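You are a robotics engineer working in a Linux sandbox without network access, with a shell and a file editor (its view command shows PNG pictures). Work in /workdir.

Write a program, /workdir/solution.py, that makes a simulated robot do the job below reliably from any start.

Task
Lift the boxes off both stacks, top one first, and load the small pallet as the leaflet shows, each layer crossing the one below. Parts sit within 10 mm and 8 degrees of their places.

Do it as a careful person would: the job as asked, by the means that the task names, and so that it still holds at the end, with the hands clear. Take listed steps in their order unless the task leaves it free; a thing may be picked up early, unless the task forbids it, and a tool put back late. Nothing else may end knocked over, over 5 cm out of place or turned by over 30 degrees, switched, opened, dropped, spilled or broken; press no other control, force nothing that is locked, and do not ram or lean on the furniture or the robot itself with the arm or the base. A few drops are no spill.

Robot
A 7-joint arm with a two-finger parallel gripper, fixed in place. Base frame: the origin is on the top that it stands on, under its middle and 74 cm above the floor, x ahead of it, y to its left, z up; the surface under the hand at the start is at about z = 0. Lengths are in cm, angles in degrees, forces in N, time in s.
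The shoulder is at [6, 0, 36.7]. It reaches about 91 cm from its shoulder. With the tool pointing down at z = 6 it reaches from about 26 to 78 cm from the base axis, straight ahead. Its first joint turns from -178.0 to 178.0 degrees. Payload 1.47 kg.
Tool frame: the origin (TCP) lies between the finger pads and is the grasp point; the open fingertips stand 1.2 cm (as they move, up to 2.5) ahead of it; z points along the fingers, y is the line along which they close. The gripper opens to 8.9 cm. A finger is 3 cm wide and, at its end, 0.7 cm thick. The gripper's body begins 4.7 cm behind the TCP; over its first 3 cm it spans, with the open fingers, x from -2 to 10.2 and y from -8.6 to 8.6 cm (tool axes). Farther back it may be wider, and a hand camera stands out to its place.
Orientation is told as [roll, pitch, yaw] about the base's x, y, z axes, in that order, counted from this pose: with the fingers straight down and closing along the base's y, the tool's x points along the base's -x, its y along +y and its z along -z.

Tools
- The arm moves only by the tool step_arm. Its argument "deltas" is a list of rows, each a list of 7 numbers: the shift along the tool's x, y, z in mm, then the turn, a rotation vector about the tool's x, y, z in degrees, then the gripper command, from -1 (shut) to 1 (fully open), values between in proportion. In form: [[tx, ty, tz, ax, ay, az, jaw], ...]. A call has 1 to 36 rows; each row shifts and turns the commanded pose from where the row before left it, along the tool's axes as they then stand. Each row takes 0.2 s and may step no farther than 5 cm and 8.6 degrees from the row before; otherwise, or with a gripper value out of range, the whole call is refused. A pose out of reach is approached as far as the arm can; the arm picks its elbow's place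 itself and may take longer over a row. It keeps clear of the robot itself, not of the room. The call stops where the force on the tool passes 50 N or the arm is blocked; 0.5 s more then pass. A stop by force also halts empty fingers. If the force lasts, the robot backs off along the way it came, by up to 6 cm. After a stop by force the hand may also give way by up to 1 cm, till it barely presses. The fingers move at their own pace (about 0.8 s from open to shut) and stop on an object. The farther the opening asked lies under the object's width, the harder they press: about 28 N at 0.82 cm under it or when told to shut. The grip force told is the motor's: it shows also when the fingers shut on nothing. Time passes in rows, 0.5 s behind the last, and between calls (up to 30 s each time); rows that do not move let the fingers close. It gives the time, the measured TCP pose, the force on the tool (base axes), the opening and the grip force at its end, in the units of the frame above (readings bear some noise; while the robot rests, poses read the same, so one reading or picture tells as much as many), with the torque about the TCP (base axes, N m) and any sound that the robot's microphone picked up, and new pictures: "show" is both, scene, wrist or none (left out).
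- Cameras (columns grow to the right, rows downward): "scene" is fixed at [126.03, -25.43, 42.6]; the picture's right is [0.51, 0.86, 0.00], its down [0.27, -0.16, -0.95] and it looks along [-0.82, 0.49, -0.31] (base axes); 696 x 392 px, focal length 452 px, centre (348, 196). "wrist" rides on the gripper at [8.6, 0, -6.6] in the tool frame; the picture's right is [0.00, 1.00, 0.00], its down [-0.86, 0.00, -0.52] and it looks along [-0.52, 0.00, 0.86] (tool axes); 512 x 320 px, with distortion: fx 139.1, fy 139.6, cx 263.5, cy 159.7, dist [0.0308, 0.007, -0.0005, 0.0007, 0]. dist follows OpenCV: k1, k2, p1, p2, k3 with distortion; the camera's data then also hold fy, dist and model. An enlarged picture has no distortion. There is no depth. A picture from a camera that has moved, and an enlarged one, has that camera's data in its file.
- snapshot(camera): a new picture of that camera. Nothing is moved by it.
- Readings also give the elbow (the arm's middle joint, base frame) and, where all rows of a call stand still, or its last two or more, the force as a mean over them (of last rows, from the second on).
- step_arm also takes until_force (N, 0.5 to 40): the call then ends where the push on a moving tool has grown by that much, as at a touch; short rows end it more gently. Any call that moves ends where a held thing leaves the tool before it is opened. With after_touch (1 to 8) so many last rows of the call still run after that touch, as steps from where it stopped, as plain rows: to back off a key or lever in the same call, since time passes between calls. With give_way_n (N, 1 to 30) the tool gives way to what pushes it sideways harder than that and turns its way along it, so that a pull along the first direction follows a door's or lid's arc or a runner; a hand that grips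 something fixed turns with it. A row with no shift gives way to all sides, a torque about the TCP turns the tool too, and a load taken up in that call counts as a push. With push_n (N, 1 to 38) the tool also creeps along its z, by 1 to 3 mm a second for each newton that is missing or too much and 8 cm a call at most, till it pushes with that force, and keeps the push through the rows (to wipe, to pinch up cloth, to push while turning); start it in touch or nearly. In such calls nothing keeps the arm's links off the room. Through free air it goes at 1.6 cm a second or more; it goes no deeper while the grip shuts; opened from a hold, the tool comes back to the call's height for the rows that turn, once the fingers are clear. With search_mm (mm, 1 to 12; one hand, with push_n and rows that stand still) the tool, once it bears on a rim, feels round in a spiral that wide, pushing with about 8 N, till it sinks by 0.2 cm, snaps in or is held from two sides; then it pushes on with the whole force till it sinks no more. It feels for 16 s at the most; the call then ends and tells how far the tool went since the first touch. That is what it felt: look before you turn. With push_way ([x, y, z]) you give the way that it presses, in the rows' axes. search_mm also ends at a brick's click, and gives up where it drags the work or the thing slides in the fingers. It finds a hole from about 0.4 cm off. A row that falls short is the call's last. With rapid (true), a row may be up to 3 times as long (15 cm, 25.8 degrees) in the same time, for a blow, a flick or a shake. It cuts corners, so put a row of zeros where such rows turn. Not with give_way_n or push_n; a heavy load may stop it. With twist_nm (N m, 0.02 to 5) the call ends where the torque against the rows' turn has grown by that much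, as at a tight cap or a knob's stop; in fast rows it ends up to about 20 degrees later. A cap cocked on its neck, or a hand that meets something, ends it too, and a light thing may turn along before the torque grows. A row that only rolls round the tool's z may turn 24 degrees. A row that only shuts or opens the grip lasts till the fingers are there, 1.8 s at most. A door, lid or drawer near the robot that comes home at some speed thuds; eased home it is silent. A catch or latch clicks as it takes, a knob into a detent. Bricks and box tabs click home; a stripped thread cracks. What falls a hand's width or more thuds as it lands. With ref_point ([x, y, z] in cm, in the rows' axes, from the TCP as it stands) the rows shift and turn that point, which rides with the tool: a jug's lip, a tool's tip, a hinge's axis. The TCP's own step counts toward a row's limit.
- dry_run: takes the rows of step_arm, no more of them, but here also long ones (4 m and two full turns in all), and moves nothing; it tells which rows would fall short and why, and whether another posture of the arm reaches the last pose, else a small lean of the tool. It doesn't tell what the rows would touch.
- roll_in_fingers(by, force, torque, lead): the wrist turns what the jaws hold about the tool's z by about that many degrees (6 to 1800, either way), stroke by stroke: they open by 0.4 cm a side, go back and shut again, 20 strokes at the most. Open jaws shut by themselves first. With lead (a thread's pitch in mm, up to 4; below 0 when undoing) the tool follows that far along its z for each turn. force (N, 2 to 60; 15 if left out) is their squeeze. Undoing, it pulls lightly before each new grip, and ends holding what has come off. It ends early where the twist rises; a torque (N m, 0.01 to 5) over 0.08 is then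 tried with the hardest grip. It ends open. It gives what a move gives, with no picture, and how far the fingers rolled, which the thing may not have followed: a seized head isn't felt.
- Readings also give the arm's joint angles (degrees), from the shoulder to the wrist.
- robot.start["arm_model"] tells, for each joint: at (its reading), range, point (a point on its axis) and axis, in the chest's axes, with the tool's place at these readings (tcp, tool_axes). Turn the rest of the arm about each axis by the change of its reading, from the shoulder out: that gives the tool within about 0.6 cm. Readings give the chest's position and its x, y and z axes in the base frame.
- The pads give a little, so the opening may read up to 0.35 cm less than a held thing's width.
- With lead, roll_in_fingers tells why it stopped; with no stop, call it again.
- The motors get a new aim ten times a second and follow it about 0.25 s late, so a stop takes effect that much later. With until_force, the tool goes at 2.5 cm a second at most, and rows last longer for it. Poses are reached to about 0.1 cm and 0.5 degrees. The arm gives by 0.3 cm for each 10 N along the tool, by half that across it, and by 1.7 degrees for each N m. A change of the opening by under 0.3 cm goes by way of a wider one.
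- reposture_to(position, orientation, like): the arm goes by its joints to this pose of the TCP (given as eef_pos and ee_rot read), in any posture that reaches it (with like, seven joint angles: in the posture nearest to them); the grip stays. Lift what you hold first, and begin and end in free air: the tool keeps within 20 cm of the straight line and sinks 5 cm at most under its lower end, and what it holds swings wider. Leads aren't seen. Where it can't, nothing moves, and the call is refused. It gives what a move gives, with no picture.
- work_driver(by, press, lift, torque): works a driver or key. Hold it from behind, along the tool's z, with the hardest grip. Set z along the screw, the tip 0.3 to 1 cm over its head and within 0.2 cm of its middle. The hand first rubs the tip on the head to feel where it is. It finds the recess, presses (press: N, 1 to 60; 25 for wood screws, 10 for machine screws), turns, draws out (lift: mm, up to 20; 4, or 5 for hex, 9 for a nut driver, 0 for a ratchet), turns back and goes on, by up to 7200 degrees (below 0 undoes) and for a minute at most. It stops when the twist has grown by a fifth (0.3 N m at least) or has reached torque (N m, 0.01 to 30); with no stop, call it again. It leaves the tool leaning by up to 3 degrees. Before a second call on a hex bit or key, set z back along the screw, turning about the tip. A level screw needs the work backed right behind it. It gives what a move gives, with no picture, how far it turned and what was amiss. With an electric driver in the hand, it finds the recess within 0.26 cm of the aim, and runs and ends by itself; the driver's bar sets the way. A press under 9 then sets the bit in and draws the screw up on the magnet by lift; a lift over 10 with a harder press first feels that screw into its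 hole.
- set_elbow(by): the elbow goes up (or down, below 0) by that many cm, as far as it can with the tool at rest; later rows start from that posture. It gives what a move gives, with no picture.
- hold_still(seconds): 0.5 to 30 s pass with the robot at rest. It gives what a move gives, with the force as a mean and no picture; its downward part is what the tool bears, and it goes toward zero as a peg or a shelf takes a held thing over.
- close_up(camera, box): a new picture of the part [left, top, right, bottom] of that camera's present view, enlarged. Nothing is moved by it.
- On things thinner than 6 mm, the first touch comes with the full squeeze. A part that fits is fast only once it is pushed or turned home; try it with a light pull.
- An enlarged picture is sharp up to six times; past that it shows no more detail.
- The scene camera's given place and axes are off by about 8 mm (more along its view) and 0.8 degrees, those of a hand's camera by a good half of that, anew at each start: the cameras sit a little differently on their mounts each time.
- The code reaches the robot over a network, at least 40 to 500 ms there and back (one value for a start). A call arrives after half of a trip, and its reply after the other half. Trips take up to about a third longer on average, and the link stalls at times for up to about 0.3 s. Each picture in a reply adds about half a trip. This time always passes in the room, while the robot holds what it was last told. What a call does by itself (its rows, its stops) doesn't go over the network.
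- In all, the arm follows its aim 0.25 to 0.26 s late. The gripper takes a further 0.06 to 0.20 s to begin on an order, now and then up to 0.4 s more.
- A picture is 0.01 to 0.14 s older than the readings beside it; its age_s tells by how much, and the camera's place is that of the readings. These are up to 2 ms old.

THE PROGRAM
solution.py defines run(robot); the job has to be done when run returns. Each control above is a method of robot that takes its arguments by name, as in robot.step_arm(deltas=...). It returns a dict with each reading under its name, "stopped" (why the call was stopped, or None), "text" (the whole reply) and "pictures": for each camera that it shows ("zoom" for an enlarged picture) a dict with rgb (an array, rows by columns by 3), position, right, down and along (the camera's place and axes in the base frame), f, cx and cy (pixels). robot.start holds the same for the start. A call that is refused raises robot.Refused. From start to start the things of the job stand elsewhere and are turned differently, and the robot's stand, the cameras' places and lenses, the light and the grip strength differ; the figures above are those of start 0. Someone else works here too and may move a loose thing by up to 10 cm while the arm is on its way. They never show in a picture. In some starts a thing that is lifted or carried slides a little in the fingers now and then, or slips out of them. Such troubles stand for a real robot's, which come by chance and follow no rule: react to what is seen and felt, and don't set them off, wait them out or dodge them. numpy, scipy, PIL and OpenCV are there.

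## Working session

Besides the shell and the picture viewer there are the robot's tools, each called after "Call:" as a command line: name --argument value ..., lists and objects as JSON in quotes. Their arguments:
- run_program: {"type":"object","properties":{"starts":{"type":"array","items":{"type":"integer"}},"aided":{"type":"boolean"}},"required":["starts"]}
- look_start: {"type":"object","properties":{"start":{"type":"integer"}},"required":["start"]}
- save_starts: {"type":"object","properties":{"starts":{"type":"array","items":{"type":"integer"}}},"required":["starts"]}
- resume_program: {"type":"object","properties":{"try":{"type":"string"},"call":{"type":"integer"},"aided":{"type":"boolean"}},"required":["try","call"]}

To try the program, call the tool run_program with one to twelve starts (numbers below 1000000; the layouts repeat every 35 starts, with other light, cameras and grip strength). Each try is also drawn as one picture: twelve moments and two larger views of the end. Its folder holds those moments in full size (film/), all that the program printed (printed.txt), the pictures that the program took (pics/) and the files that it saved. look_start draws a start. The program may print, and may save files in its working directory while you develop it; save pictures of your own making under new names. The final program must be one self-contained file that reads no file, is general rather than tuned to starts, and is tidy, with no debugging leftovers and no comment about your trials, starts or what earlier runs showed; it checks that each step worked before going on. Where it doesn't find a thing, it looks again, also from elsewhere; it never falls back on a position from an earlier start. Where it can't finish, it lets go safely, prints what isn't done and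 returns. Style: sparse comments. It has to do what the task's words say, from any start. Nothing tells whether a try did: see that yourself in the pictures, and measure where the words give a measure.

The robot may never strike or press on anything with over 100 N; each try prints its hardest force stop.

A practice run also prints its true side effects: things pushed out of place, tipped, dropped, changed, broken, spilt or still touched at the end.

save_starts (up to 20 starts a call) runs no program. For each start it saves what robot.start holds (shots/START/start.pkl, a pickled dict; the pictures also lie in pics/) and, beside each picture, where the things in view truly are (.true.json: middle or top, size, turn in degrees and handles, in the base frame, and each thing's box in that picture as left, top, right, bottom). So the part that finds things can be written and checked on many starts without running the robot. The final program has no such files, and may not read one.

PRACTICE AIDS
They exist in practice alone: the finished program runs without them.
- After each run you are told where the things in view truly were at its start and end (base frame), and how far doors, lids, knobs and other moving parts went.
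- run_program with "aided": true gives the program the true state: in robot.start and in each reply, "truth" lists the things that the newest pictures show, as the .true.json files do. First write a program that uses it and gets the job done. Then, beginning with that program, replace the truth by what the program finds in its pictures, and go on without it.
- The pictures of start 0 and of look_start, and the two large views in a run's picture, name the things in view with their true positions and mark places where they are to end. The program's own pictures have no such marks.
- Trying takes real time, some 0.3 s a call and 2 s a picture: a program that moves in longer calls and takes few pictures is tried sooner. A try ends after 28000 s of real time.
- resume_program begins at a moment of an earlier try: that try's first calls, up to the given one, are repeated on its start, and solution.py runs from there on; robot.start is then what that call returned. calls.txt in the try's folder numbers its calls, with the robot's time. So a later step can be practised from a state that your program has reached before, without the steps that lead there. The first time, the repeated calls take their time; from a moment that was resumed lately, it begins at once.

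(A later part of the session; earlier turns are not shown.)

```bash
cd /workdir/dev; cat p3_view.py p4_eye.py
```

```text
# ---------------------------------------------------------------- pictures

# Logarithms of red and of blue over green, and how far they spread.
TINTS = {'table': (-0.30, 0.19, 0.085), 'pallet': (0.07, -0.17, 0.11), 'wide': (0.07, -0.31, 0.11),
         'leaflet': (0.0, -0.05, 0.11), 'brown': (0.23, -0.40, 0.13), 'white': (0.0, -0.03, 0.11),
         'green': (-0.55, -0.25, 0.25)}
ANY = np.eye(6)   # the ways in which a thing may be off
FLAT, PITCHED, ROLLED = ANY[[0, 1, 5]], ANY[[0, 2, 4]], ANY[[1, 2, 3]]


def tint_of(colours):
    logs = np.log(colours + 4)
    return logs[..., ::2] - logs[..., 1:2]


def plane(xs, ys, height):
    x, y = np.meshgrid(xs, ys)
    return np.stack([x, y, np.full(x.shape, float(height))], -1)


def mean_of_seen(values, unseen):
    return (np.nansum(values, 0) + 0.01 * unseen) / (np.isfinite(values).sum(0) + 0.01)


def rim(block, spacing=1.0):
    """Points along the edges of the upper face: their outward normals, their tangents and the side they are on.

    Where an end face is turned to the camera, its two flanks stand in for the faint edge above it.
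    """
    def along(half):
        return np.linspace(0.6 - half, half - 0.6, int(2 * half / spacing) + 1)

    a, b, c = block.half
    boards = [(x, 1.6) for x in np.linspace(-8.4, 8.4, 5)] if block.kind == 'pallet' else [(0, a)]
    rows = []
    for (middle, half), sign in itertools.product(boards, (-1, 1)):
        rows += [(middle + x, sign * b, c, 0, sign, 0, 1, 0, 0, sign + 2) for x in along(half)]
        if sign == block.end_seen:
            rows += [(sign * a, y * b, z, 0, y, 0, 0, 0, 1, sign + 1) for z in along(c)[1:] for y in (-1, 1)]
        else:
            rows += [(middle + sign * half, y, c, sign, 0, 0, 0, 1, 0, sign + 1) for y in along(b)]
    return np.split(np.array(rows), (3, 6, 9), axis=1)


class Camera:
    """What is learnt about the hand's camera: how it sits on its mount, and its colour cast."""

    def __init__(self):
        self.mount, self.cast = np.eye(4), np.zeros(2)

    def balance(self, image):
        """Takes the cast from the blue table top."""
        tints = tint_of(image[image[..., 2] > 50])
        blue = tints[tints[:, 1] - tints[:, 0] > 0.28]
        if len(blue) > 2000:
            self.cast = np.median(blue, 0) - TINTS['table'][:2]

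    def likeness(self, colours, kind):
        *tint, spread = TINTS[kind]
        off = np.linalg.norm(tint_of(colours) - self.cast - tint, axis=-1) / spread
        lit = np.clip(colours[..., 1] / (40 if kind in ('white', 'leaflet') else 15) - 1, 0, 1)
        return lit / (1 + off ** 4 / 4)


class View:
    """A picture of the hand's camera. What the hand hides, or what lies outside, is not a number."""

    def __init__(self, picture, camera, tool, opening):
        self.camera, self.f = camera, picture['f']
        self.image = cv2.GaussianBlur(np.asarray(picture['rgb'], np.float32), (0, 0), 0.6)
        self.middle = np.array([picture['cx'], picture['cy']])
        self.nominal = shift(*picture['position'])
        self.nominal[:3, :3] = np.transpose([picture[axis] for axis in ('right', 'down', 'along')])
        rays = plane(*(np.arange(n) - c for n, c in zip(self.image.shape[1::-1], self.middle)), self.f)
        hand = [(shift(0, 0, -9), (4.6, 14, 9))]
        for side in (-1, 1) * (opening > 7.5):
            hand += [(shift(0, side * (opening / 2 + 0.7), tip_ahead(opening) - 2.5), (3.4, 1.8, 5.6)),
                     (shift(0, side * (opening / 2 + 2.6), -4.6), (3, 4.4, 5))]
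        for pose, size in hand:
            self.image[Block('hand', inv(self.pose) @ tool @ pose, size).hides(np.zeros(3), rays)] = np.nan

    @property
    def pose(self):
        return self.nominal @ self.camera.mount

    def pixels(self, points):
        local = (points - self.pose[:3, 3]) @ self.pose[:3, :3]
        return self.f * local[..., :2] / np.maximum(local[..., 2:], 1e-3) + self.middle

    def colours(self, points):
        pixels = np.clip(self.pixels(points), -9, 9999).astype(np.float32)
        return cv2.remap(self.image, pixels, None, cv2.INTER_LINEAR, borderValue=(np.nan,) * 3)

    def hidden(self, points, blocks):
        return np.any([block.hides(self.pose[:3, 3], points) for block in [TRUNK, *blocks]], 0)

    def likeness(self, points, kind, blocks):
        return np.where(self.hidden(points, blocks), np.nan, self.camera.likeness(self.colours(points), kind))

    def blueness(self, points, blocks):
        """Only the table is blue, and it stays so in the shade."""
        return np.where(self.hidden(points, blocks), np.nan, tint_of(self.colours(points))[..., 1] - self.camera.cast[1])

    def marks(self, block, poses, margin, spacing=1.0):
        """For each pose and each point of the rim: is the right colour inside and another outside?"""
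        points, normals, *_ = rim(block, spacing)
        inner, outer = (self.colours(apply(poses, points + way * margin * normals)) for way in (-1, 1))
        contrast = np.linalg.norm(inner - outer, axis=-1) / (np.linalg.norm(inner, axis=-1) + 20)
        return self.camera.likeness(inner, block.kind) * np.minimum(contrast / 0.16, 1)

    def edges(self, block, reach, others):
        """Where the rim is seen: its points, their pixels, and the weighted directions across it."""
        points, normals, tangents, _ = rim(block, 0.5)
        steps = np.arange(-reach - 0.3, reach + 0.31, 0.04)
        across = apply(block.pose, points[:, None] + steps[:, None] * normals[:, None])
        colours = self.colours(across)
        usable = np.isfinite(colours).all((1, 2)) & ~self.hidden(across[:, 0], others)
        colours = np.nan_to_num(colours)
        own = colours[:, :5].mean(1, keepdims=True)
        slope = np.linalg.norm(ndimage.gaussian_filter1d(colours, 1.5, axis=1, order=1, mode='nearest'), axis=-1)
        slope /= np.linalg.norm(own, axis=-1) + 20
        foreign = np.linalg.norm(colours - own, axis=-1) / (np.linalg.norm(colours, axis=-1) + 20)
        passed = np.pad(np.maximum.accumulate(foreign, 1), ((0, 0), (5, 0)))[:, :-5]
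        peaks = (slope == ndimage.maximum_filter1d(slope, 5, axis=1)) & (np.abs(steps) < reach)
        best = np.arange(len(points)), (peaks * np.sqrt(slope) * np.exp(-passed / 0.15 - (steps / reach) ** 2 / 2)).argmax(1)
        weights = usable * peaks[best] * np.minimum(slope[best] / 0.012, 1) * self.camera.likeness(own[:, 0], block.kind)
        along = self.pixels(apply(block.pose, points + 0.1 * tangents)) - self.pixels(apply(block.pose, points))
        along /= np.linalg.norm(along, axis=1, keepdims=True) + 1e-9
        keep = weights > 0.1
        return points[keep], self.pixels(across[best])[keep], (along[:, ::-1] * (1, -1) * weights[:, None])[keep]


def match(block, poses, views, margin, spacing=1.0):
    """How well the block's upper face shows at each of the poses."""
    marks = mean_of_seen([view.marks(block, poses, margin, spacing) for view in views], 0.3)
    by_side = np.array([marks[:, rim(block, spacing)[3][:, 0] == side].mean(1) for side in range(4)])
    return (2 * marks.mean(1) + by_side.mean(0) + by_side.min(0)) / 4


def support(block, views, others):
    """The share of its rim that shows where it should, of what the views can see."""
    points = apply(block.pose, rim(block)[0])
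    marks = np.array([np.where(view.hidden(points, others), np.nan, view.marks(block, block.pose[None], 0.3)[0])
                      for view in views])
    return np.nansum(marks) / max(np.isfinite(marks).sum(), 0.4 * len(points))


def adjust(blocks, seen, ways=FLAT, camera=None):
    """Moves the blocks, and the camera on its mount if one is given, till their rims lie on the edges seen."""
    poses, mount = [block.pose for block in blocks], camera and camera.mount

    def misses(change):
        for block, pose, own in zip(blocks, poses, change.reshape(-1, len(ways))):
            block.pose = pose @ nudge(own @ ways)
        if camera:
            camera.mount = mount @ nudge(change[-6:])
        return np.concatenate([((view.pixels(apply(block.pose, points)) - pixels) * square).sum(1)
                               for view, block, points, pixels, square in seen] + [0.3 * change])

    pixels_per_cm = np.mean([view.f / np.linalg.norm(view.pose[:3, 3] - block.centre) for view, block, *_ in seen])
    start = np.zeros(len(ways) * len(blocks) + 6 * bool(camera))
    misses(optimize.least_squares(misses, start, loss='cauchy', f_scale=max(0.1 * pixels_per_cm, 0.5), max_nfev=25).x)


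def refine(block, views, others, ways):
    for reach in (0.5, 0.35, 0.3):
        adjust([block], [(view, block, *view.edges(block, reach, others)) for view in views], ways)
    return support(block, views, others)


def locate(block, views, others, spans=(1.5, 1.5, 8), ways=FLAT):
    """Looks for the block about its pose and moves it there. Tells how well it shows."""
    tries = np.array(list(itertools.product(*(np.linspace(-span, span, 11) for span in spans))))
    scores = match(block, block.pose @ nudge(tries @ ways), views, 0.3, block.half[1] / 4)
    near = (np.abs(tries - tries[scores.argmax()]) <= 0.5 * np.array(spans)).all(1)
    block.pose = block.pose @ nudge(np.average(tries, 0, near * np.exp((scores - scores.max()) / 0.02)) @ ways)
    return refine(block, views, others, ways)


def scan(shape, views, others, allowed):
    """Things like the shape, at its height and slant but anywhere on the table, each with how well it shows."""
    step = 1.5 if shape.kind == 'leaflet' else 0.5
    face = apply(shape.pose, shape.half[None] * (0, 0, 1))[0]
    grid = plane(np.arange(-45, 100, step), np.arange(-90, 90, step), face[2])
    share = mean_of_seen([view.likeness(grid, shape.kind, others) for view in views], 0.3)
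    share = ndimage.uniform_filter(share, int(1.3 * shape.half[1] / step))
    spots, share = grid[allowed(grid)], share[allowed(grid)]
    spots = spots[share > np.clip(share.max(initial=0) - 0.3, 0.4, 0.55)]
    if not len(spots):
        return []
    poses, upright = nudge(np.pad(spots, ((0, 0), (0, 3)))), shift(*-face) @ shape.pose
    turns = [turn('z', yaw) @ upright for yaw in range(0, 360 if tilt_of(upright) > 1 else 180, 4)]
    scores = np.array([match(shape, poses @ turned, views, 0.9 * step, shape.half[1] / 2.5) for turned in turns])
    best, found = scores.max(0), []
    while best.max() > 0.45 and len(found) < 6:
        i = best.argmax()
        block = Block(shape.kind, poses[i] @ turns[scores[:, i].argmax()], 2 * shape.half)
        best[block.distance(spots) < 0.1 + 2 * step] = 0
        ways = np.array([np.kron(np.eye(2), upright[:3, :3].T) @ way for way in FLAT])
        found.append((locate(block, views, others, (2 * step, 2 * step, 4), ways), block))
    return sorted(found, key=lambda entry: -entry[0])


# ---------------------------------------------------------------- finding things

class Eye:
    SURE = 0.6

    def __init__(self, arm, room):
        self.arm, self.room, self.camera = arm, room, Camera()
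        self.table = Block('table', np.eye(4), (400, 400, 400))
        self.views = []

    def look(self):
        rows, columns = self.arm.robot.start['pictures']['wrist']['rgb'].shape[:2]
        picture = self.arm.robot.close_up(camera='wrist', box=[0, 0, columns, rows])['pictures']['zoom']
        return View(picture, self.camera, self.arm.pose, self.arm.opening)

    def look_at(self, point, distance, twist=0):
        """A list with one view from above the point, or with none where the arm can't get there."""
        arm = self.arm
        for slant in (0, 12, -12, 24, -24, 36, -36):
            pose = (shift(*point) @ turn('z', bearing(point)) @ turn('y', -slant) @ turn('z', twist)
                    @ shift(-7, 0, distance) @ turn('y', -15) @ turn('z', 180) @ DOWN)
            if not 2 < arm.model.spare_reach(pose) < 38 or radius(pose[:3, 3]) < 25 or pose[2, 3] < self.room.skyline() + 6:
                continue
            _, trails = arm.options([[pose]])
            ease = arm.model.ease(trails, self.room, hand_spheres(OPEN))
            for i in np.argsort(np.abs(trails[:, 0, 2]) / 50 - np.minimum(ease, 4)):
                if ease[i] > 1 and arm.travel(trails[i, 0]):
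                    return [self.look()]
        return []

    def sweep(self, point):
        """Views of the point, and then of ever more of the table around it."""
        yield from self.look_at(point * (1, 1, 0), 48)
        for reach, twist, angle in itertools.product((50, 72, 32), (0, 90), (-35, 35, 0)):
            spot = shift(SHOULDER[0]) @ turn('z', bearing(point) + angle) @ shift(reach)
            yield from self.look_at(spot[:3, 3], 48, twist)

    def vacant(self, points):
        gaps = [block.distance(points) for block in self.room.blocks()]
        return (radius(points) < 92) & (self.table.distance(points) < 0) & (np.min(gaps, 0) > -0.1)

    def survey(self):
        pallet = self.find_pallet()
        self.room.things.append(pallet)
        for angle in (-35, 35):
            self.views += self.look_at((shift(SHOULDER[0]) @ turn('z', bearing(pallet.centre) + angle) @ shift(52))[:3, 3], 48)
        self.map_table(pallet)
        wide, = self.find('wide', [16.9], 1, pallet.centre)
        self.room.things += self.columns_under(wide)
        tops = self.find_columns(pallet.centre)
        blocks = [pallet, wide, *tops]
        adjust(blocks, [(view, block, *view.edges(block, 0.3, self.room.blocks(block)))
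                        for view in self.views for block in blocks], camera=self.camera)

    def find_pallet(self):
        """Finds the pallet, and from several views of it how the camera sits on its mount."""
        ahead = shift(SHOULDER[0]) @ turn('z', bearing(self.arm.pose[:3, 3])) @ shift(48)
        for first in self.sweep(ahead[:3, 3]):
            self.camera.balance(first.image)
            for score, pallet in scan(Block('pallet', shift(z=1.55)), [first], STAND, self.vacant)[:1]:
                if score < self.SURE:
                    continue
                self.views, seen = [first], []
                for twist in (90, 0, -90):
                    self.views += self.look_at(pallet.centre, 32, twist)
                for view in self.views:
                    own = Block('pallet', pallet.pose)
                    if locate(own, [view], STAND, (2, 2, 4)) > self.SURE:
                        seen.append((view, pallet, *view.edges(own, 0.3, STAND)))
                if len(seen) > 2:
                    adjust([pallet], seen, camera=self.camera)
                    return pallet
        raise Trouble('the pallet was not found')

    def map_table(self, pallet):
        """Finds the leaflet, the table's outline and the wall, which stands on the leaflet's side."""
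        sheet, more = Block('leaflet', shift(z=13.3) @ turn('x', 60)), self.sweep(pallet.centre)
        while True:
            found = scan(sheet, self.views, STAND, lambda points: np.linalg.norm(points - pallet.centre, axis=-1) < 60)
            if found and found[0][0] > self.SURE:
                break
            self.views.append(next(more, None))
            if self.views[-1] is None:
                raise Trouble('the leaflet was not found')
        leaflet = found[0][1]
        frame = shift(z=-pallet.centre[2]) @ pallet.pose
        frame = frame @ turn('z', 180 * ((leaflet.centre - pallet.centre) @ frame[:3, 1] < 0))
        grid = plane(np.arange(-110, 110), np.arange(-70, 110), 0)
        blue = np.any([view.likeness(apply(frame, grid), 'table', STAND) > 0.6 for view in self.views], 0)
        patches = ndimage.label(ndimage.binary_opening(blue, np.ones((3, 3))))[0]
        top = grid[patches == np.bincount(patches[patches > 0]).argmax()]
        low, high = top.min(0), np.maximum(top.max(0), apply(inv(frame), leaflet.centre[None])[0] + (0, 15, 0))
        self.table = Block('table', frame @ shift(*(low + high) / 2), high - low + (10, 0, 200))
        self.room.fixtures += [leaflet, Block('wall', frame @ shift(0, high[1] + 5), (240, 10, 130))]

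    def columns_under(self, wide):
        """The two columns run one way or the other: the table can't show through the right pair."""
        pairs = [[Block('brown', wide.pose @ turn('z', angle) @ shift(0, y, -4.9)) for y in (-4.65, 4.65)]
                 for angle in (0, 90)]
        blue = []
        for pair in pairs:
            points = np.vstack([apply(shift(z=height - 9.6) @ box.pose, box.skin((27, 12, 1)) * 0.97)
                                for box in pair for height in (0.1, 0.5, 1, 2, 4, 7, 10)])
            blue.append(sum((view.blueness(points[None].reshape(14, -1, 3), STAND) > 0.1).sum() for view in self.views))
        return [box for pair, count in zip(pairs, blue) if count < 2 * min(blue) + 10
                for top in pair for box in [top, *self.column_under(top)]]

    @staticmethod
    def column_under(top):
        return [Block(kind, shift(z=-4.8 * level) @ top.pose) for level, kind in enumerate(LAYERS) if level]

    def find_columns(self, point):
        tops = self.find('brown', [12.0], 2, point)
        for top in tops:
            self.room.things += self.column_under(top)
        return tops

    def find(self, kind, heights, count, point):
        """Picks such things out from afar, checks each from close by and enters it in the room."""
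        found, more = [], self.sweep(point)
        while True:
            hits = [hit for height in heights if self.views
                    for hit in scan(Block(kind, shift(z=height)), self.views, self.room.blocks(), self.vacant)]
            for score, block in sorted(hits, key=lambda hit: -hit[0])[:count + 1]:
                if score > 0.5 and self.vacant(block.centre) and self.check(block):
                    self.room.things.append(block)
                    found.append(block)
                    if len(found) == count:
                        return found
            self.views.append(next(more, None))
            if self.views[-1] is None:
                raise Trouble(f'a {kind} box was not found')

    def check(self, box):
        """Looks at the box from straight above."""
        for twist in (0, 90):
            views = self.look_at(box.centre, max(20 + box.half[1], self.room.skyline() + 10 - box.centre[2]), twist)
            self.views += views
            if views and self.confirm(box, views):
                return True
        return False

    def confirm(self, box, views):
        """Tells whether the box shows about where it is thought to be, and if so puts its pose right."""
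        seen = Block(box.kind, box.pose)
        if locate(seen, views, self.room.blocks(box)) < self.SURE:
            return False
        box.pose = seen.pose
        return True

    def recover(self, box):
        """Finds a box again that may have been moved or have fallen."""
        self.views = []
        if self.check(box):
            return
        below = self.room.beneath(box)
        self.room.things.remove(box)
        floors = {0.0} | {round(thing.top, 1) for thing in self.room.things}
        try:
            seen, = self.find(box.kind, [floor + box.half[2] for floor in floors], 1, box.centre)
            self.room.things.remove(seen)
        finally:
            self.room.things.append(box)
        if abs(seen.top - box.top) < 1 and np.linalg.norm(seen.centre - box.centre) > 3 and box.centre[2] > 3:
            for thing in below:
                thing.pose = seen.pose @ inv(box.pose) @ thing.pose
        box.pose = seen.pose

    def face(self, face):
        """The true pose of a face that lies about there, square to the fingers; None if it doesn't show."""
        view = self.look()
        for spans in ((1.2, 0.8, 8), (3, 1.5, 30)):
            seen = Block(face.kind, face.pose, 2 * face.half)
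            if locate(seen, [view], [], spans, PITCHED) > self.SURE:
                return seen.pose
```

```bash
cd /workdir/dev; cat p5_plan.py
```

```text
# ---------------------------------------------------------------- planning

class WideMove:
    """One way to take the wide box by an edge and to lay it down, far edge first.

    The box's frame is turned so that the hand comes along its x.
    """
    FACE = shift(-7) @ turn('z', 90) @ turn('x', -90)

    def __init__(self, source, hold, place, tilt):
        self.source, self.hold, self.place, self.tilt = source, hold, place, tilt

    @property
    def depth(self):
        return 9.5 + apply(self.hold, np.array([[x, 0, tip_ahead(5)] for x in (-1.5, 1.5)]))[:, 0].max()

    @property
    def take(self):
        return self.source @ self.hold

    @property
    def before(self):
        return self.take @ shift(z=-self.depth - 3)

    @property
    def land(self):
        return self.tipped(self.tilt) @ self.hold

    def tipped(self, angle):
        return self.place @ shift(9.5, 0, -2.5) @ turn('y', angle) @ shift(-9.5, 0, 2.5)

    def opened(self, pose, opening, before=5):
        """The pose that leaves the lower fingertip where it is while the hand opens."""
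        return pose @ shift(0, np.sign(self.hold[2, 1]) * (opening - before) / 2, tip_ahead(before) - tip_ahead(opening))

    def lowering(self, pose):
        """The near edge goes down its arc on the lower finger, which then draws out."""
        height = self.depth * np.sin(np.radians(self.tilt)) + 0.9
        angles = np.linspace(self.tilt, np.degrees(np.arcsin(height / 19)), 5)
        arc = np.vstack([apply(self.tipped(angle), np.array([[-9.5, 0, -2.5]])) for angle in angles])
        stops = [shift(*(point - arc[0])) @ pose for point in arc[1:]]
        return stops + [shift(*(-(self.depth + 1.5) * self.place[:3, 0])) @ stops[-1]]

    @property
    def route(self):
        *_, low, out = self.lowering(self.opened(self.land, OPEN))
        return [raised(self.before, 28), self.before, self.take, raised(self.take, 25),
                shift(z=12) @ self.land, self.land, low, out, raised(out, 22)]


def best_first(arm, choices, but, spheres=None, sideways=False):
    """Of (merit, route, label), those that the arm can follow: their labels and first postures, the best first."""
    if not choices:
        return []
    which, trails = arm.options([route for _, route, _ in choices], sideways)
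    ease = arm.model.ease(trails, arm.room, spheres, but)
    merit = np.array([choices[i][0] for i in which]) + np.minimum(ease, 4) - np.abs(np.diff(trails, axis=1)).sum((1, 2)) / 400
    return [(choices[which[i]][2], trails[i, 0]) for i in np.argsort(-merit) if ease[i] > 0.5]


def plan_wide(arm, room, box, place):
    hand, choices = hand_spheres(OPEN), []
    for side, skew, roll in itertools.product(range(0, 360, 90), (0, -20, 20, -38, 38), (-90, 90)):
        source = box.pose @ turn('z', side)
        depths = np.arange(2.6 - 1.5 * abs(np.sin(np.radians(skew))), 1.3, -0.1)
        holds = np.array([shift(depth - 9.5) @ turn('z', skew) @ shift(-tip_ahead(5)) @ turn('y', 90) @ turn('z', roll)
                          for depth in depths])
        lower_tip = np.array([[x, -np.sign(roll) * 3.2, tip_ahead(5), 0] for x in (-1.5, 0, 1.5)])
        fits = np.minimum(room.clearance(source @ holds, lower_tip, [box]) + 0.3,
                          room.clearance(source @ holds, hand[BEHIND_PADS])) > 0.7
        if not fits.any():
            continue
        depth, hold = depths[fits][0], holds[fits][0]
        laden = np.vstack([hand[BEHIND_PADS], np.pad(apply(inv(hold), box.skin((5, 5, 2))), ((0, 0), (0, 1)))])
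        for heading, tilt in itertools.product(range(0, 360, 90), (24, 33, 42)):
            move = WideMove(source, hold, place @ turn('z', heading), tilt)
            route = move.route
            if arm.model.spare_reach(np.array(route)).min() < 0.5:
                continue
            gap = min(room.clearance(line(*route[:2]), hand).min(),
                      room.clearance(line(*route[1:4]), hand[BEHIND_PADS], [box]).min(),
                      room.clearance(line(*route[3:6], count=7), laden, [box, *room.of_kind('pallet')]).min(),
                      room.clearance(line(*route[5:]), hand[BEHIND_PADS], [box]).min())
            if gap > 0.5:
                choices.append((2 * min(gap, 2) + 2 * depth - abs(skew) / 30 - tilt / 15, route, move))
    return best_first(arm, sorted(choices, key=lambda choice: -choice[0])[:60], [box], sideways=True)


def plan_push(arm, room, box, place):
    """Ways to push the side of the wide box that sticks out most, with the flanks of the open fingers."""
    hand, choices = hand_spheres(OPEN), []
    for side, lean, flip in itertools.product(range(0, 360, 90), (0, 20), (0, 180)):
        frame = place @ turn('z', side)
        seen = inv(frame) @ box.pose
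        excess = 4.8 * abs(np.sin(np.radians(wrap(yaw_of(seen), 90)))) - seen[0, 3]
        end = frame @ shift(-9.5, seen[1, 3], 2.5) @ turn('y', lean) @ shift(-1.5, 0, -2.2) @ turn('z', flip) @ DOWN
        start = shift(*(-(excess + 1) * frame[:3, 0])) @ end
        route = [arm.at_height(start, room.skyline() + 4), start, end]
        gap = room.clearance(line(*route), hand, [box]).min()
        if excess > 0.25 and gap > 0.6:
            choices.append((10 * excess + min(gap, 2) - lean / 20, route, route))
    return best_first(arm, choices, [box])


def slots(pallet, kind):
    corner = shift(LAYERS[kind] * (5.6 + GAP) / 2, (13 + GAP) / 2, 4.15 + 4.8 * ORDER.index(kind))
    return [pallet.pose @ turn('z', angle) @ corner for angle in range(0, 360, 90)]


def misfit(box, place):
    """Up to 1 counts as well placed."""
    angle = wrap(yaw_of(box.pose) - yaw_of(place), 90 if box.kind == 'wide' else 180)
    return max(np.linalg.norm(box.centre - place[:3, 3]) / 0.5, abs(angle) / 3.5)


class Grip:
    """A way to take a carton from above: off its middle, pitched along it and rolled across it."""

    def __init__(self, offset, flip, pitch, roll):
        self.offset, self.roll, self.side = offset, roll, np.sign(roll) or 1
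        self.lean = turn('y', pitch) @ turn('z', flip) @ DOWN
        deepest, slope = 4.2 - 1.5 * np.sin(np.radians(abs(pitch))), np.radians(abs(roll))
        self.overlap = min(3.2, deepest * np.cos(slope) - 5.6 * np.sin(slope))
        weak = max(0, 2.4 - self.overlap)
        self.cost = abs(offset) * (0.5 + 2 * weak) + (pitch / 25) ** 2 + abs(pitch) / 30 + abs(roll) / 3 + 3 * weak
        self.take, self.hold = self.pose(roll), self.pose(0)

    def width(self, roll):
        return (5.6 + self.overlap * np.sin(np.radians(abs(roll)))) / np.cos(np.radians(roll))

    def pose(self, roll):
        """The tool in the carton's frame. A carton taken aslant swings flat about its upper edge."""
        width = self.width(roll)
        return (shift(self.offset, 2.8 * self.side, 2.4) @ turn('x', roll) @ shift(0, -self.side * width / 2, -self.overlap)
                @ self.lean @ shift(z=-tip_ahead(width)))

    def held(self, opening):
        rolls = np.linspace(0, abs(self.roll), 9)
        return self.pose(self.side * np.interp(opening + 0.05, self.width(rolls), rolls))

    def suits(self, kind):
        """It has to bear the carton's torque, and the camera has to see the carton's top."""
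        return (self.overlap > 0.55 and abs(self.offset) * WEIGHTS[kind] < 5.4 * self.overlap
                and apply(self.hold, CAMERA)[0, 2] > 4.4)


def either_way(*values):
    return [0] + [sign * value for value in values for sign in (1, -1)]


GRIPS = list(itertools.starmap(Grip, itertools.product(either_way(1.8, 3, 4.5), (0, 180), either_way(15, 30, 45),
                                                       either_way(8, 14, 19, 23, 26, 29, 32))))


def carry_height(room, box, start, end):
    """How high the middle of the carton has to pass over what lies along its way."""
    way = np.linspace(start[:2, 3], end[:2, 3], 12)
    near = [thing.top for thing in room.things + STAND[:1] if thing is not box
            and thing.distance(np.pad(way, ((0, 0), (0, 1)), constant_values=thing.centre[2])).min() < 9]
    return max(near + [start[2, 3] - 2.4, end[2, 3] - 2.4]) + 4.9


def plan_carton(arm, room, box, places):
    """Ways to bring the carton to one of the places, the best first: the grip, the place and the first posture."""
    grips = [grip for grip in GRIPS if grip.suits(box.kind)]
    takes, holds = box.pose @ np.array([grip.take for grip in grips]), np.array([grip.hold for grip in grips])
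    hand, fingers = hand_spheres(OPEN), hand_spheres(8.0)[PADS]

    def strain(poses, backs):
        but = [box] + [thing for thing in room.things if thing.top < poses[0, 2, 3] - 1]
        gap = np.min([np.minimum(room.clearance(poses @ shift(z=-back), fingers, but) + 0.4,
                                 room.clearance(poses @ shift(z=-back), hand[BEHIND_PADS], [box] * (poses is not takes)))
                      for back in backs], 0)
        spare = arm.model.spare_reach(poses)
        return np.where((gap > 0.6) & (spare > 0.3),
                        3 * np.maximum(0, 1.5 - gap) + np.maximum(0, 2 - spare) + np.maximum(0, spare - 42), np.inf)

    ends = [place @ turn('z', end) for place in places for end in (0, 180)]
    twists = [abs(wrap(yaw_of(end) - bearing(end[:3, 3]) - yaw_of(box.pose) + bearing(box.centre))) for end in ends]
    inboard = takes[:, :3, 0] @ turn('z', bearing(box.centre))[:3, 0] < -0.5
    costs = np.array([strain(end @ holds, [0]) + twist / 120 for end, twist in zip(ends, twists)])
    costs += strain(takes, [0, 4, 8]) + inboard + [grip.cost for grip in grips]
    costs[costs > np.sort(costs, axis=0)[1]] = np.inf
    order = np.argsort(costs, axis=None)[:min(np.isfinite(costs).sum(), 400)]
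    found = []
    for first in range(0, len(order), 25):
        batch, routes = list(zip(*np.unravel_index(order[first:first + 25], costs.shape))), []
        if found and found[0][0] < costs[batch[0]] + 0.5:
            break
        for e, g in batch:
            take, put, height = takes[g], ends[e] @ holds[g], carry_height(room, box, box.pose, ends[e])
            routes.append([arm.at_height(take @ shift(z=-8.5), room.skyline() + 4), take @ shift(z=-8.5), take,
                           arm.at_height(take, take[2, 3] + height - box.centre[2]),
                           shift(z=height - ends[e][2, 3]) @ put, put, put @ shift(z=-8)])
        which, trails = arm.options(routes)
        for i, trail, ease in zip(which, trails, arm.model.ease(trails, room, hand[HOUSING], [box])):
            e, g = batch[i]
            if ease > 0.3:
                cost = costs[e, g] + 2 * max(0, 2.5 - ease) + np.abs(trail[:, [2, 6]]).max(0).sum() / 300
                found.append((cost, (grips[g], ends[e]), trail[0]))
        found.sort(key=lambda entry: entry[0])
    return [entry[1:] for entry in found]
```

```bash
cd /workdir/dev; cat p6_job.py x_dev.py
```

```text
# ---------------------------------------------------------------- the job

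class Job:
    def __init__(self, robot):
        self.room = Room()
        self.arm = Arm(robot, self.room)
        self.eye = Eye(self.arm, self.room)
        self.undone = list(ORDER)

    @property
    def pallet(self):
        return self.room.of_kind('pallet')[0]

    def work(self):
        self.eye.survey()
        for kind in ORDER:
            self.load_layer(kind) if kind in LAYERS else self.load_wide()
            self.undone.remove(kind)

    def begin(self, plans):
        """Takes the hand to the start of the best plan that it can get to."""
        for plan, posture in plans:
            if self.arm.travel(posture):
                return plan
        raise Trouble('the arm has no way to get at a box')

    def let_go(self):
        """Sets down what the hand may hold, draws it back and opens it."""
        arm = self.arm
        if arm.holds(5):
            arm.move(shift(z=3 - arm.aim[2, 3]) @ arm.aim, step=0.5, until_force=3)
            arm.grip(8.0)
        arm.move(arm.aim @ shift(z=-6), step=1.5, until_force=15)
        arm.grip(OPEN)

    def load_wide(self):
        box, place = self.room.of_kind('wide')[0], self.pallet.pose @ shift(z=4.05)
        source = box.centre
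        for attempt in range(9):
            try:
                self.carry_wide(box, place) if box.top > 12 else self.push_wide(box, place)
            except Trouble:
                self.let_go()
            self.eye.recover(box)
            if misfit(box, place) < 1 + attempt / 12:
                break
            source = box.centre if box.top > 12 else source
        else:
            raise Trouble('the wide box does not lie at its place')
        self.room.things = [thing for thing in self.room.things
                            if thing.kind not in LAYERS or np.linalg.norm((thing.centre - source)[:2]) > 8]
        self.eye.views = []
        self.eye.find_columns(source)

    def carry_wide(self, box, place):
        arm = self.arm
        move = self.begin(plan_wide(arm, self.room, box, place))
        arm.go(move.before)
        face = self.eye.face(Block('wide', move.source @ move.FACE, (19, 5, 5)))
        if face is None or steps_needed(face, move.source @ move.FACE, 0.8, 3) > 1:
            raise Trouble('the wide box is not where it was')
        box.pose = move.source = face @ inv(move.FACE)
        arm.go(move.before)
        arm.settle(move.before)
        arm.go(move.take, step=1, until_force=8)
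        arm.grip(0)
        arm.go(shift(z=1.5) @ move.take, step=0.5)
        arm.go(raised(move.take, 25), step=2.5)
        self.feel_wide(move)
        arm.go(shift(z=12) @ move.land, step=2.5)
        box.pose = move.place
        self.feel_wide(move)
        arm.go(shift(z=2.5) @ move.land, step=2.5)
        arm.move(shift(z=-2) @ move.land, step=0.3, until_force=1.5)
        arm.grip(5.6)
        openings = list(np.linspace(5.6, OPEN, 9)[1:])
        arm.play([move.opened(arm.aim, opening, 5.6) for opening in openings], openings)
        *arc, out = move.lowering(arm.aim)
        arm.move(*arc, step=0.7, until_force=6)
        arm.go(out, step=0.6)
        arm.go(raised(out, 22))

    def feel_wide(self, move):
        """Finds out how the wide box sits in the fingers."""
        if not self.arm.holds(5):
            raise Trouble('the wide box is not in the hand')
        face = self.eye.face(Block('wide', self.arm.pose @ inv(move.hold) @ move.FACE, (19, 5, 5)))
        if face is not None:
            move.hold = move.FACE @ inv(face) @ self.arm.pose

    def push_wide(self, box, place):
        _, start, end = self.begin(plan_push(self.arm, self.room, box, place))
        self.arm.go(start, step=1.5, until_force=5)
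        self.arm.settle(start)
        self.arm.go(end, end, step=0.3, until_force=10)
        self.arm.go(start, raised(start, 14), step=1.5)

    def load_layer(self, kind):
        boxes, places = self.room.of_kind(kind), slots(self.pallet, kind)
        tries = dict.fromkeys(boxes, 0)
        for _ in range(20):
            tasks = self.tasks(tries, places)
            if not tasks:
                self.inspect(boxes)
                tasks = self.tasks(tries, places)
                if not tasks:
                    return
            plans = ((box, plan_carton(self.arm, self.room, box, free)) for box, free in tasks)
            box, plans = next(((box, ways) for box, ways in plans if ways), (None, []))
            grip, place = self.begin(plans)
            tries[box] += min(misfit(box, slot) for slot in places) < 4
            try:
                self.carry_carton(box, grip, place)
            except Trouble:
                self.let_go()
                self.eye.recover(box)
        raise Trouble(f'the {kind} boxes do not sit at their places')

    def tasks(self, tries, places):
        """The cartons that have yet to be moved, the most urgent first, each with the places open to it."""
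        loose, free, crooked = list(tries), [], []
        for place in places:
            box = min(tries, key=lambda box: misfit(box, place))
            if misfit(box, place) > 6:
                free.append(place)
                continue
            loose.remove(box)
            if misfit(box, place) > 1 + 0.25 * tries[box]:
                crooked.append((box, [place]))
        loose.sort(key=lambda box: min(np.linalg.norm((box.centre - self.pallet.centre)[:2]), 90 - radius(box.centre)))
        return crooked + [(box, free) for box in loose]

    def inspect(self, boxes):
        views = self.eye.look_at(np.append(self.pallet.centre[:2], boxes[0].top), 22)
        for box in boxes:
            if not (views and self.eye.confirm(box, views)):
                self.eye.recover(box)

    def carry_carton(self, box, grip, place):
        arm, planned = self.arm, box.pose
        arm.jaw = OPEN if grip.roll else 8.0
        arm.go(planned @ grip.take @ shift(z=-8.5))
        if not self.eye.confirm(box, [self.eye.look()]):
            raise Trouble('the carton is not where it was')
        if steps_needed(planned, box.pose, 0.8, 4) > 1:
            return
        take, height = box.pose @ grip.take, carry_height(self.room, box, box.pose, place) + 2
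        arm.go(take @ shift(z=-6))
        arm.go(take, step=1.2, until_force=8)
        arm.settle(take)
        arm.grip(0)
        if not arm.holds(5.6):
            raise Trouble('the fingers did not get the carton')
        arm.go(box.pose @ shift(0, -grip.roll / 16, 2.5) @ grip.take, step=0.8)
        arm.go(arm.at_height(take, take[2, 3] + height - box.centre[2]), step=2.5)
        hold = self.feel_carton(box, grip.held(arm.opening))
        arm.go(raised(place, height) @ hold)
        box.pose = place
        self.lay(place, self.feel_carton(box, hold))
        if not self.eye.confirm(box, [self.eye.look()]):
            raise Trouble('the carton is not where it was put')

    def feel_carton(self, box, hold):
        """Finds out how the carton sits in the fingers."""
        if not self.arm.holds(5.6):
            raise Trouble('the carton is not in the hand')
        top = self.eye.face(Block(box.kind, self.arm.pose @ inv(hold)))
        return hold if top is None else inv(top) @ self.arm.pose

    def lay(self, place, hold):
        """Comes down a little outside the place, slides in, and sinks till the carton is borne."""
        arm, put = self.arm, place @ hold
        outside = shift(*((place[:2, 3] - self.pallet.centre[:2]) * 0.06))
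        arm.go(shift(z=5.8) @ outside @ put)
        arm.go(shift(z=0.8) @ outside @ put, step=1, until_force=5)
        arm.go(shift(z=0.8) @ put, step=0.5)
        arm.settle(shift(z=0.8) @ put)
        arm.move(shift(z=-1.8) @ arm.aim, step=0.25, until_force=2.5)
        arm.grip(8.0)
        arm.go(put @ shift(z=-8), step=2)


def run(robot):
    job = Job(robot)
    try:
        job.work()
    except (Trouble, robot.Refused) as trouble:
        job.let_go()
        print(f"Stopped: {trouble}. Not done: loading the {', '.join(job.undone)} boxes.")
    job.arm.move(job.arm.at_height(job.arm.aim, 36), until_force=15)


# DEV harness
import pickle, time, traceback
np.set_printoptions(precision=2, suppress=True, linewidth=250)
KIND={'wide':'wide','brow':'brown','whit':'white','gree':'green','smal':'pallet'}
class D: f=None; truth=[]; pics=[]; arm=None; fits=[]; last={}
def log(*a):
    print('%.0f'%D.arm.reading['clock'],*a,file=D.f,flush=True)
def truth_err(kind,pose,size=None):
    if kind=='wide' and size is not None and size[1]<3: pose=pose@inv(WideMove.FACE)
    T=[t for t in D.truth if KIND.get(t['name'][:4])==kind]
    if not T: return 'no truth'
    t=min(T,key=lambda t:np.linalg.norm(t['centre']-pose[:3,3]))
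    e=pose[:3,3]-t['centre']
    return 'err %.2f %s yaw %.1f tilt %.0f/%s'%(np.linalg.norm(e),e,wrap(yaw_of(pose)-t['yaw'],90 if kind=='wide' else 180),tilt_of(pose),t['tilt'])
_look=Eye.look
def look(self):
    rows, columns = self.arm.robot.start['pictures']['wrist']['rgb'].shape[:2]
    r=self.arm.robot.close_up(camera='wrist', box=[0, 0, columns, rows]); D.truth=r.get('truth',[])
    p=r['pictures']['zoom']; D.pics.append((p,self.arm.pose,self.arm.opening,D.truth,self.arm.reading['clock']))
    v=View(p,self.camera,self.arm.pose,self.arm.opening); v.n=len(D.pics)-1
    return v
Eye.look=look
_locate=locate
def locate(block,views,others,spans=(1.5,1.5,8),ways=FLAT):
    p0=block.pose; s=_locate(block,views,others,spans,ways)
    import sys
    who=sys._getframe(1).f_code.co_name
    if who!='scan' or s>0.5:
        d=difference(p0,block.pose)
        log('    %s<%s %s pic %s sup %.2f moved %s %s | %s'%(who,sys._getframe(2).f_code.co_name,block.kind,[v.n for v in views],s,d[0]@p0[:3,:3],d[1].round(0),truth_err(block.kind,block.pose,block.half) if who!='scan' else block.centre))
    if who!='scan':
        c=views[0].camera
        D.fits.append(dict(who=who+'<'+sys._getframe(2).f_code.co_name,kind=block.kind,size=2*block.half,start=p0,end=block.pose,pics=[v.n for v in views],others=[(o.kind,o.pose,2*o.half) for o in others],spans=spans,ways=ways,mount=c.mount,cast=c.cast,sup=s))
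    return s
def traced(cls,name,describe=lambda *a:''):
    f=getattr(cls,name)
    def g(self,*a,**k):
        log(name,describe(self,*a))
        try: return f(self,*a,**k)
        except Trouble as e:
            if not getattr(e,'told',0):
                e.told=1; r=D.arm.reading; tb=traceback.extract_tb(e.__traceback__)
                log('!! TROUBLE',e,'|',[t.line[:60] for t in tb if t.name not in('g','go')][-1],r['eef_pos'],'o',r['opening'],'F',r['contact_force'],r.get('sound',''))
            raise
    setattr(cls,name,g)
traced(Job,'carry_carton',lambda s,b,g,p:'%s %s o%g R%d p%.0f -> %s q %s'%(b.kind,b.centre,g.offset,g.roll,np.degrees(np.arcsin(-g.lean[0,2])),p[:2,3],D.arm.joints[0].round().astype(int)))
for n in('carry_wide','push_wide','let_go','inspect','load_wide','load_layer'): traced(Job,n)
for n in('survey','recover','find','map_table'): traced(Eye,n)
_begin=Job.begin
def begin(self,plans):
    p=_begin(self,plans)
    if isinstance(p,WideMove): log('   wide plan depth %.1f tilt %d skew %.0f heading %.0f'%(p.depth,p.tilt,np.degrees(np.arctan2(p.hold[1,2],p.hold[0,2])),wrap(yaw_of(p.place)-yaw_of(self.pallet.pose))),D.arm.joints[0].round())
    return p
Job.begin=begin
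_play=Arm.play
def play(self,poses,jaws=None,**k):
    ok=_play(self,poses,jaws,**k); r=self.reading
    if r.get('sound') or (not ok and k.get('until_force',9)>2.6): log('      stop:',(r['stopped'] or '')[:70],r['eef_pos'],'goal',poses[-1][:3,3],'F',r['contact_force'],'o',r['opening'],r.get('sound') or '')
    return ok
Arm.play=play
_init=Job.__init__
def init(self,robot):
    _init(self,robot); D.arm=self.arm; D.job=self
Job.__init__=init
_run=run
def run(robot):
    D.f=open('log.txt','w'); D.pics=[]; D.fits=[]; t=time.process_time()
    try: _run(robot)
    except Exception: log(traceback.format_exc()); raise
    finally:
        c=D.job.eye.camera; log('END cpu %.0f pics %d'%(time.process_time()-t,len(D.pics)),D.job.undone,'mount',*difference(np.eye(4),c.mount),'cast',c.cast,[(b.kind,b.centre,2*b.half) for b in D.job.room.fixtures[2:]+[D.job.eye.table]])
        pickle.dump((D.pics,D.fits),open('pics.pkl','wb'))
```

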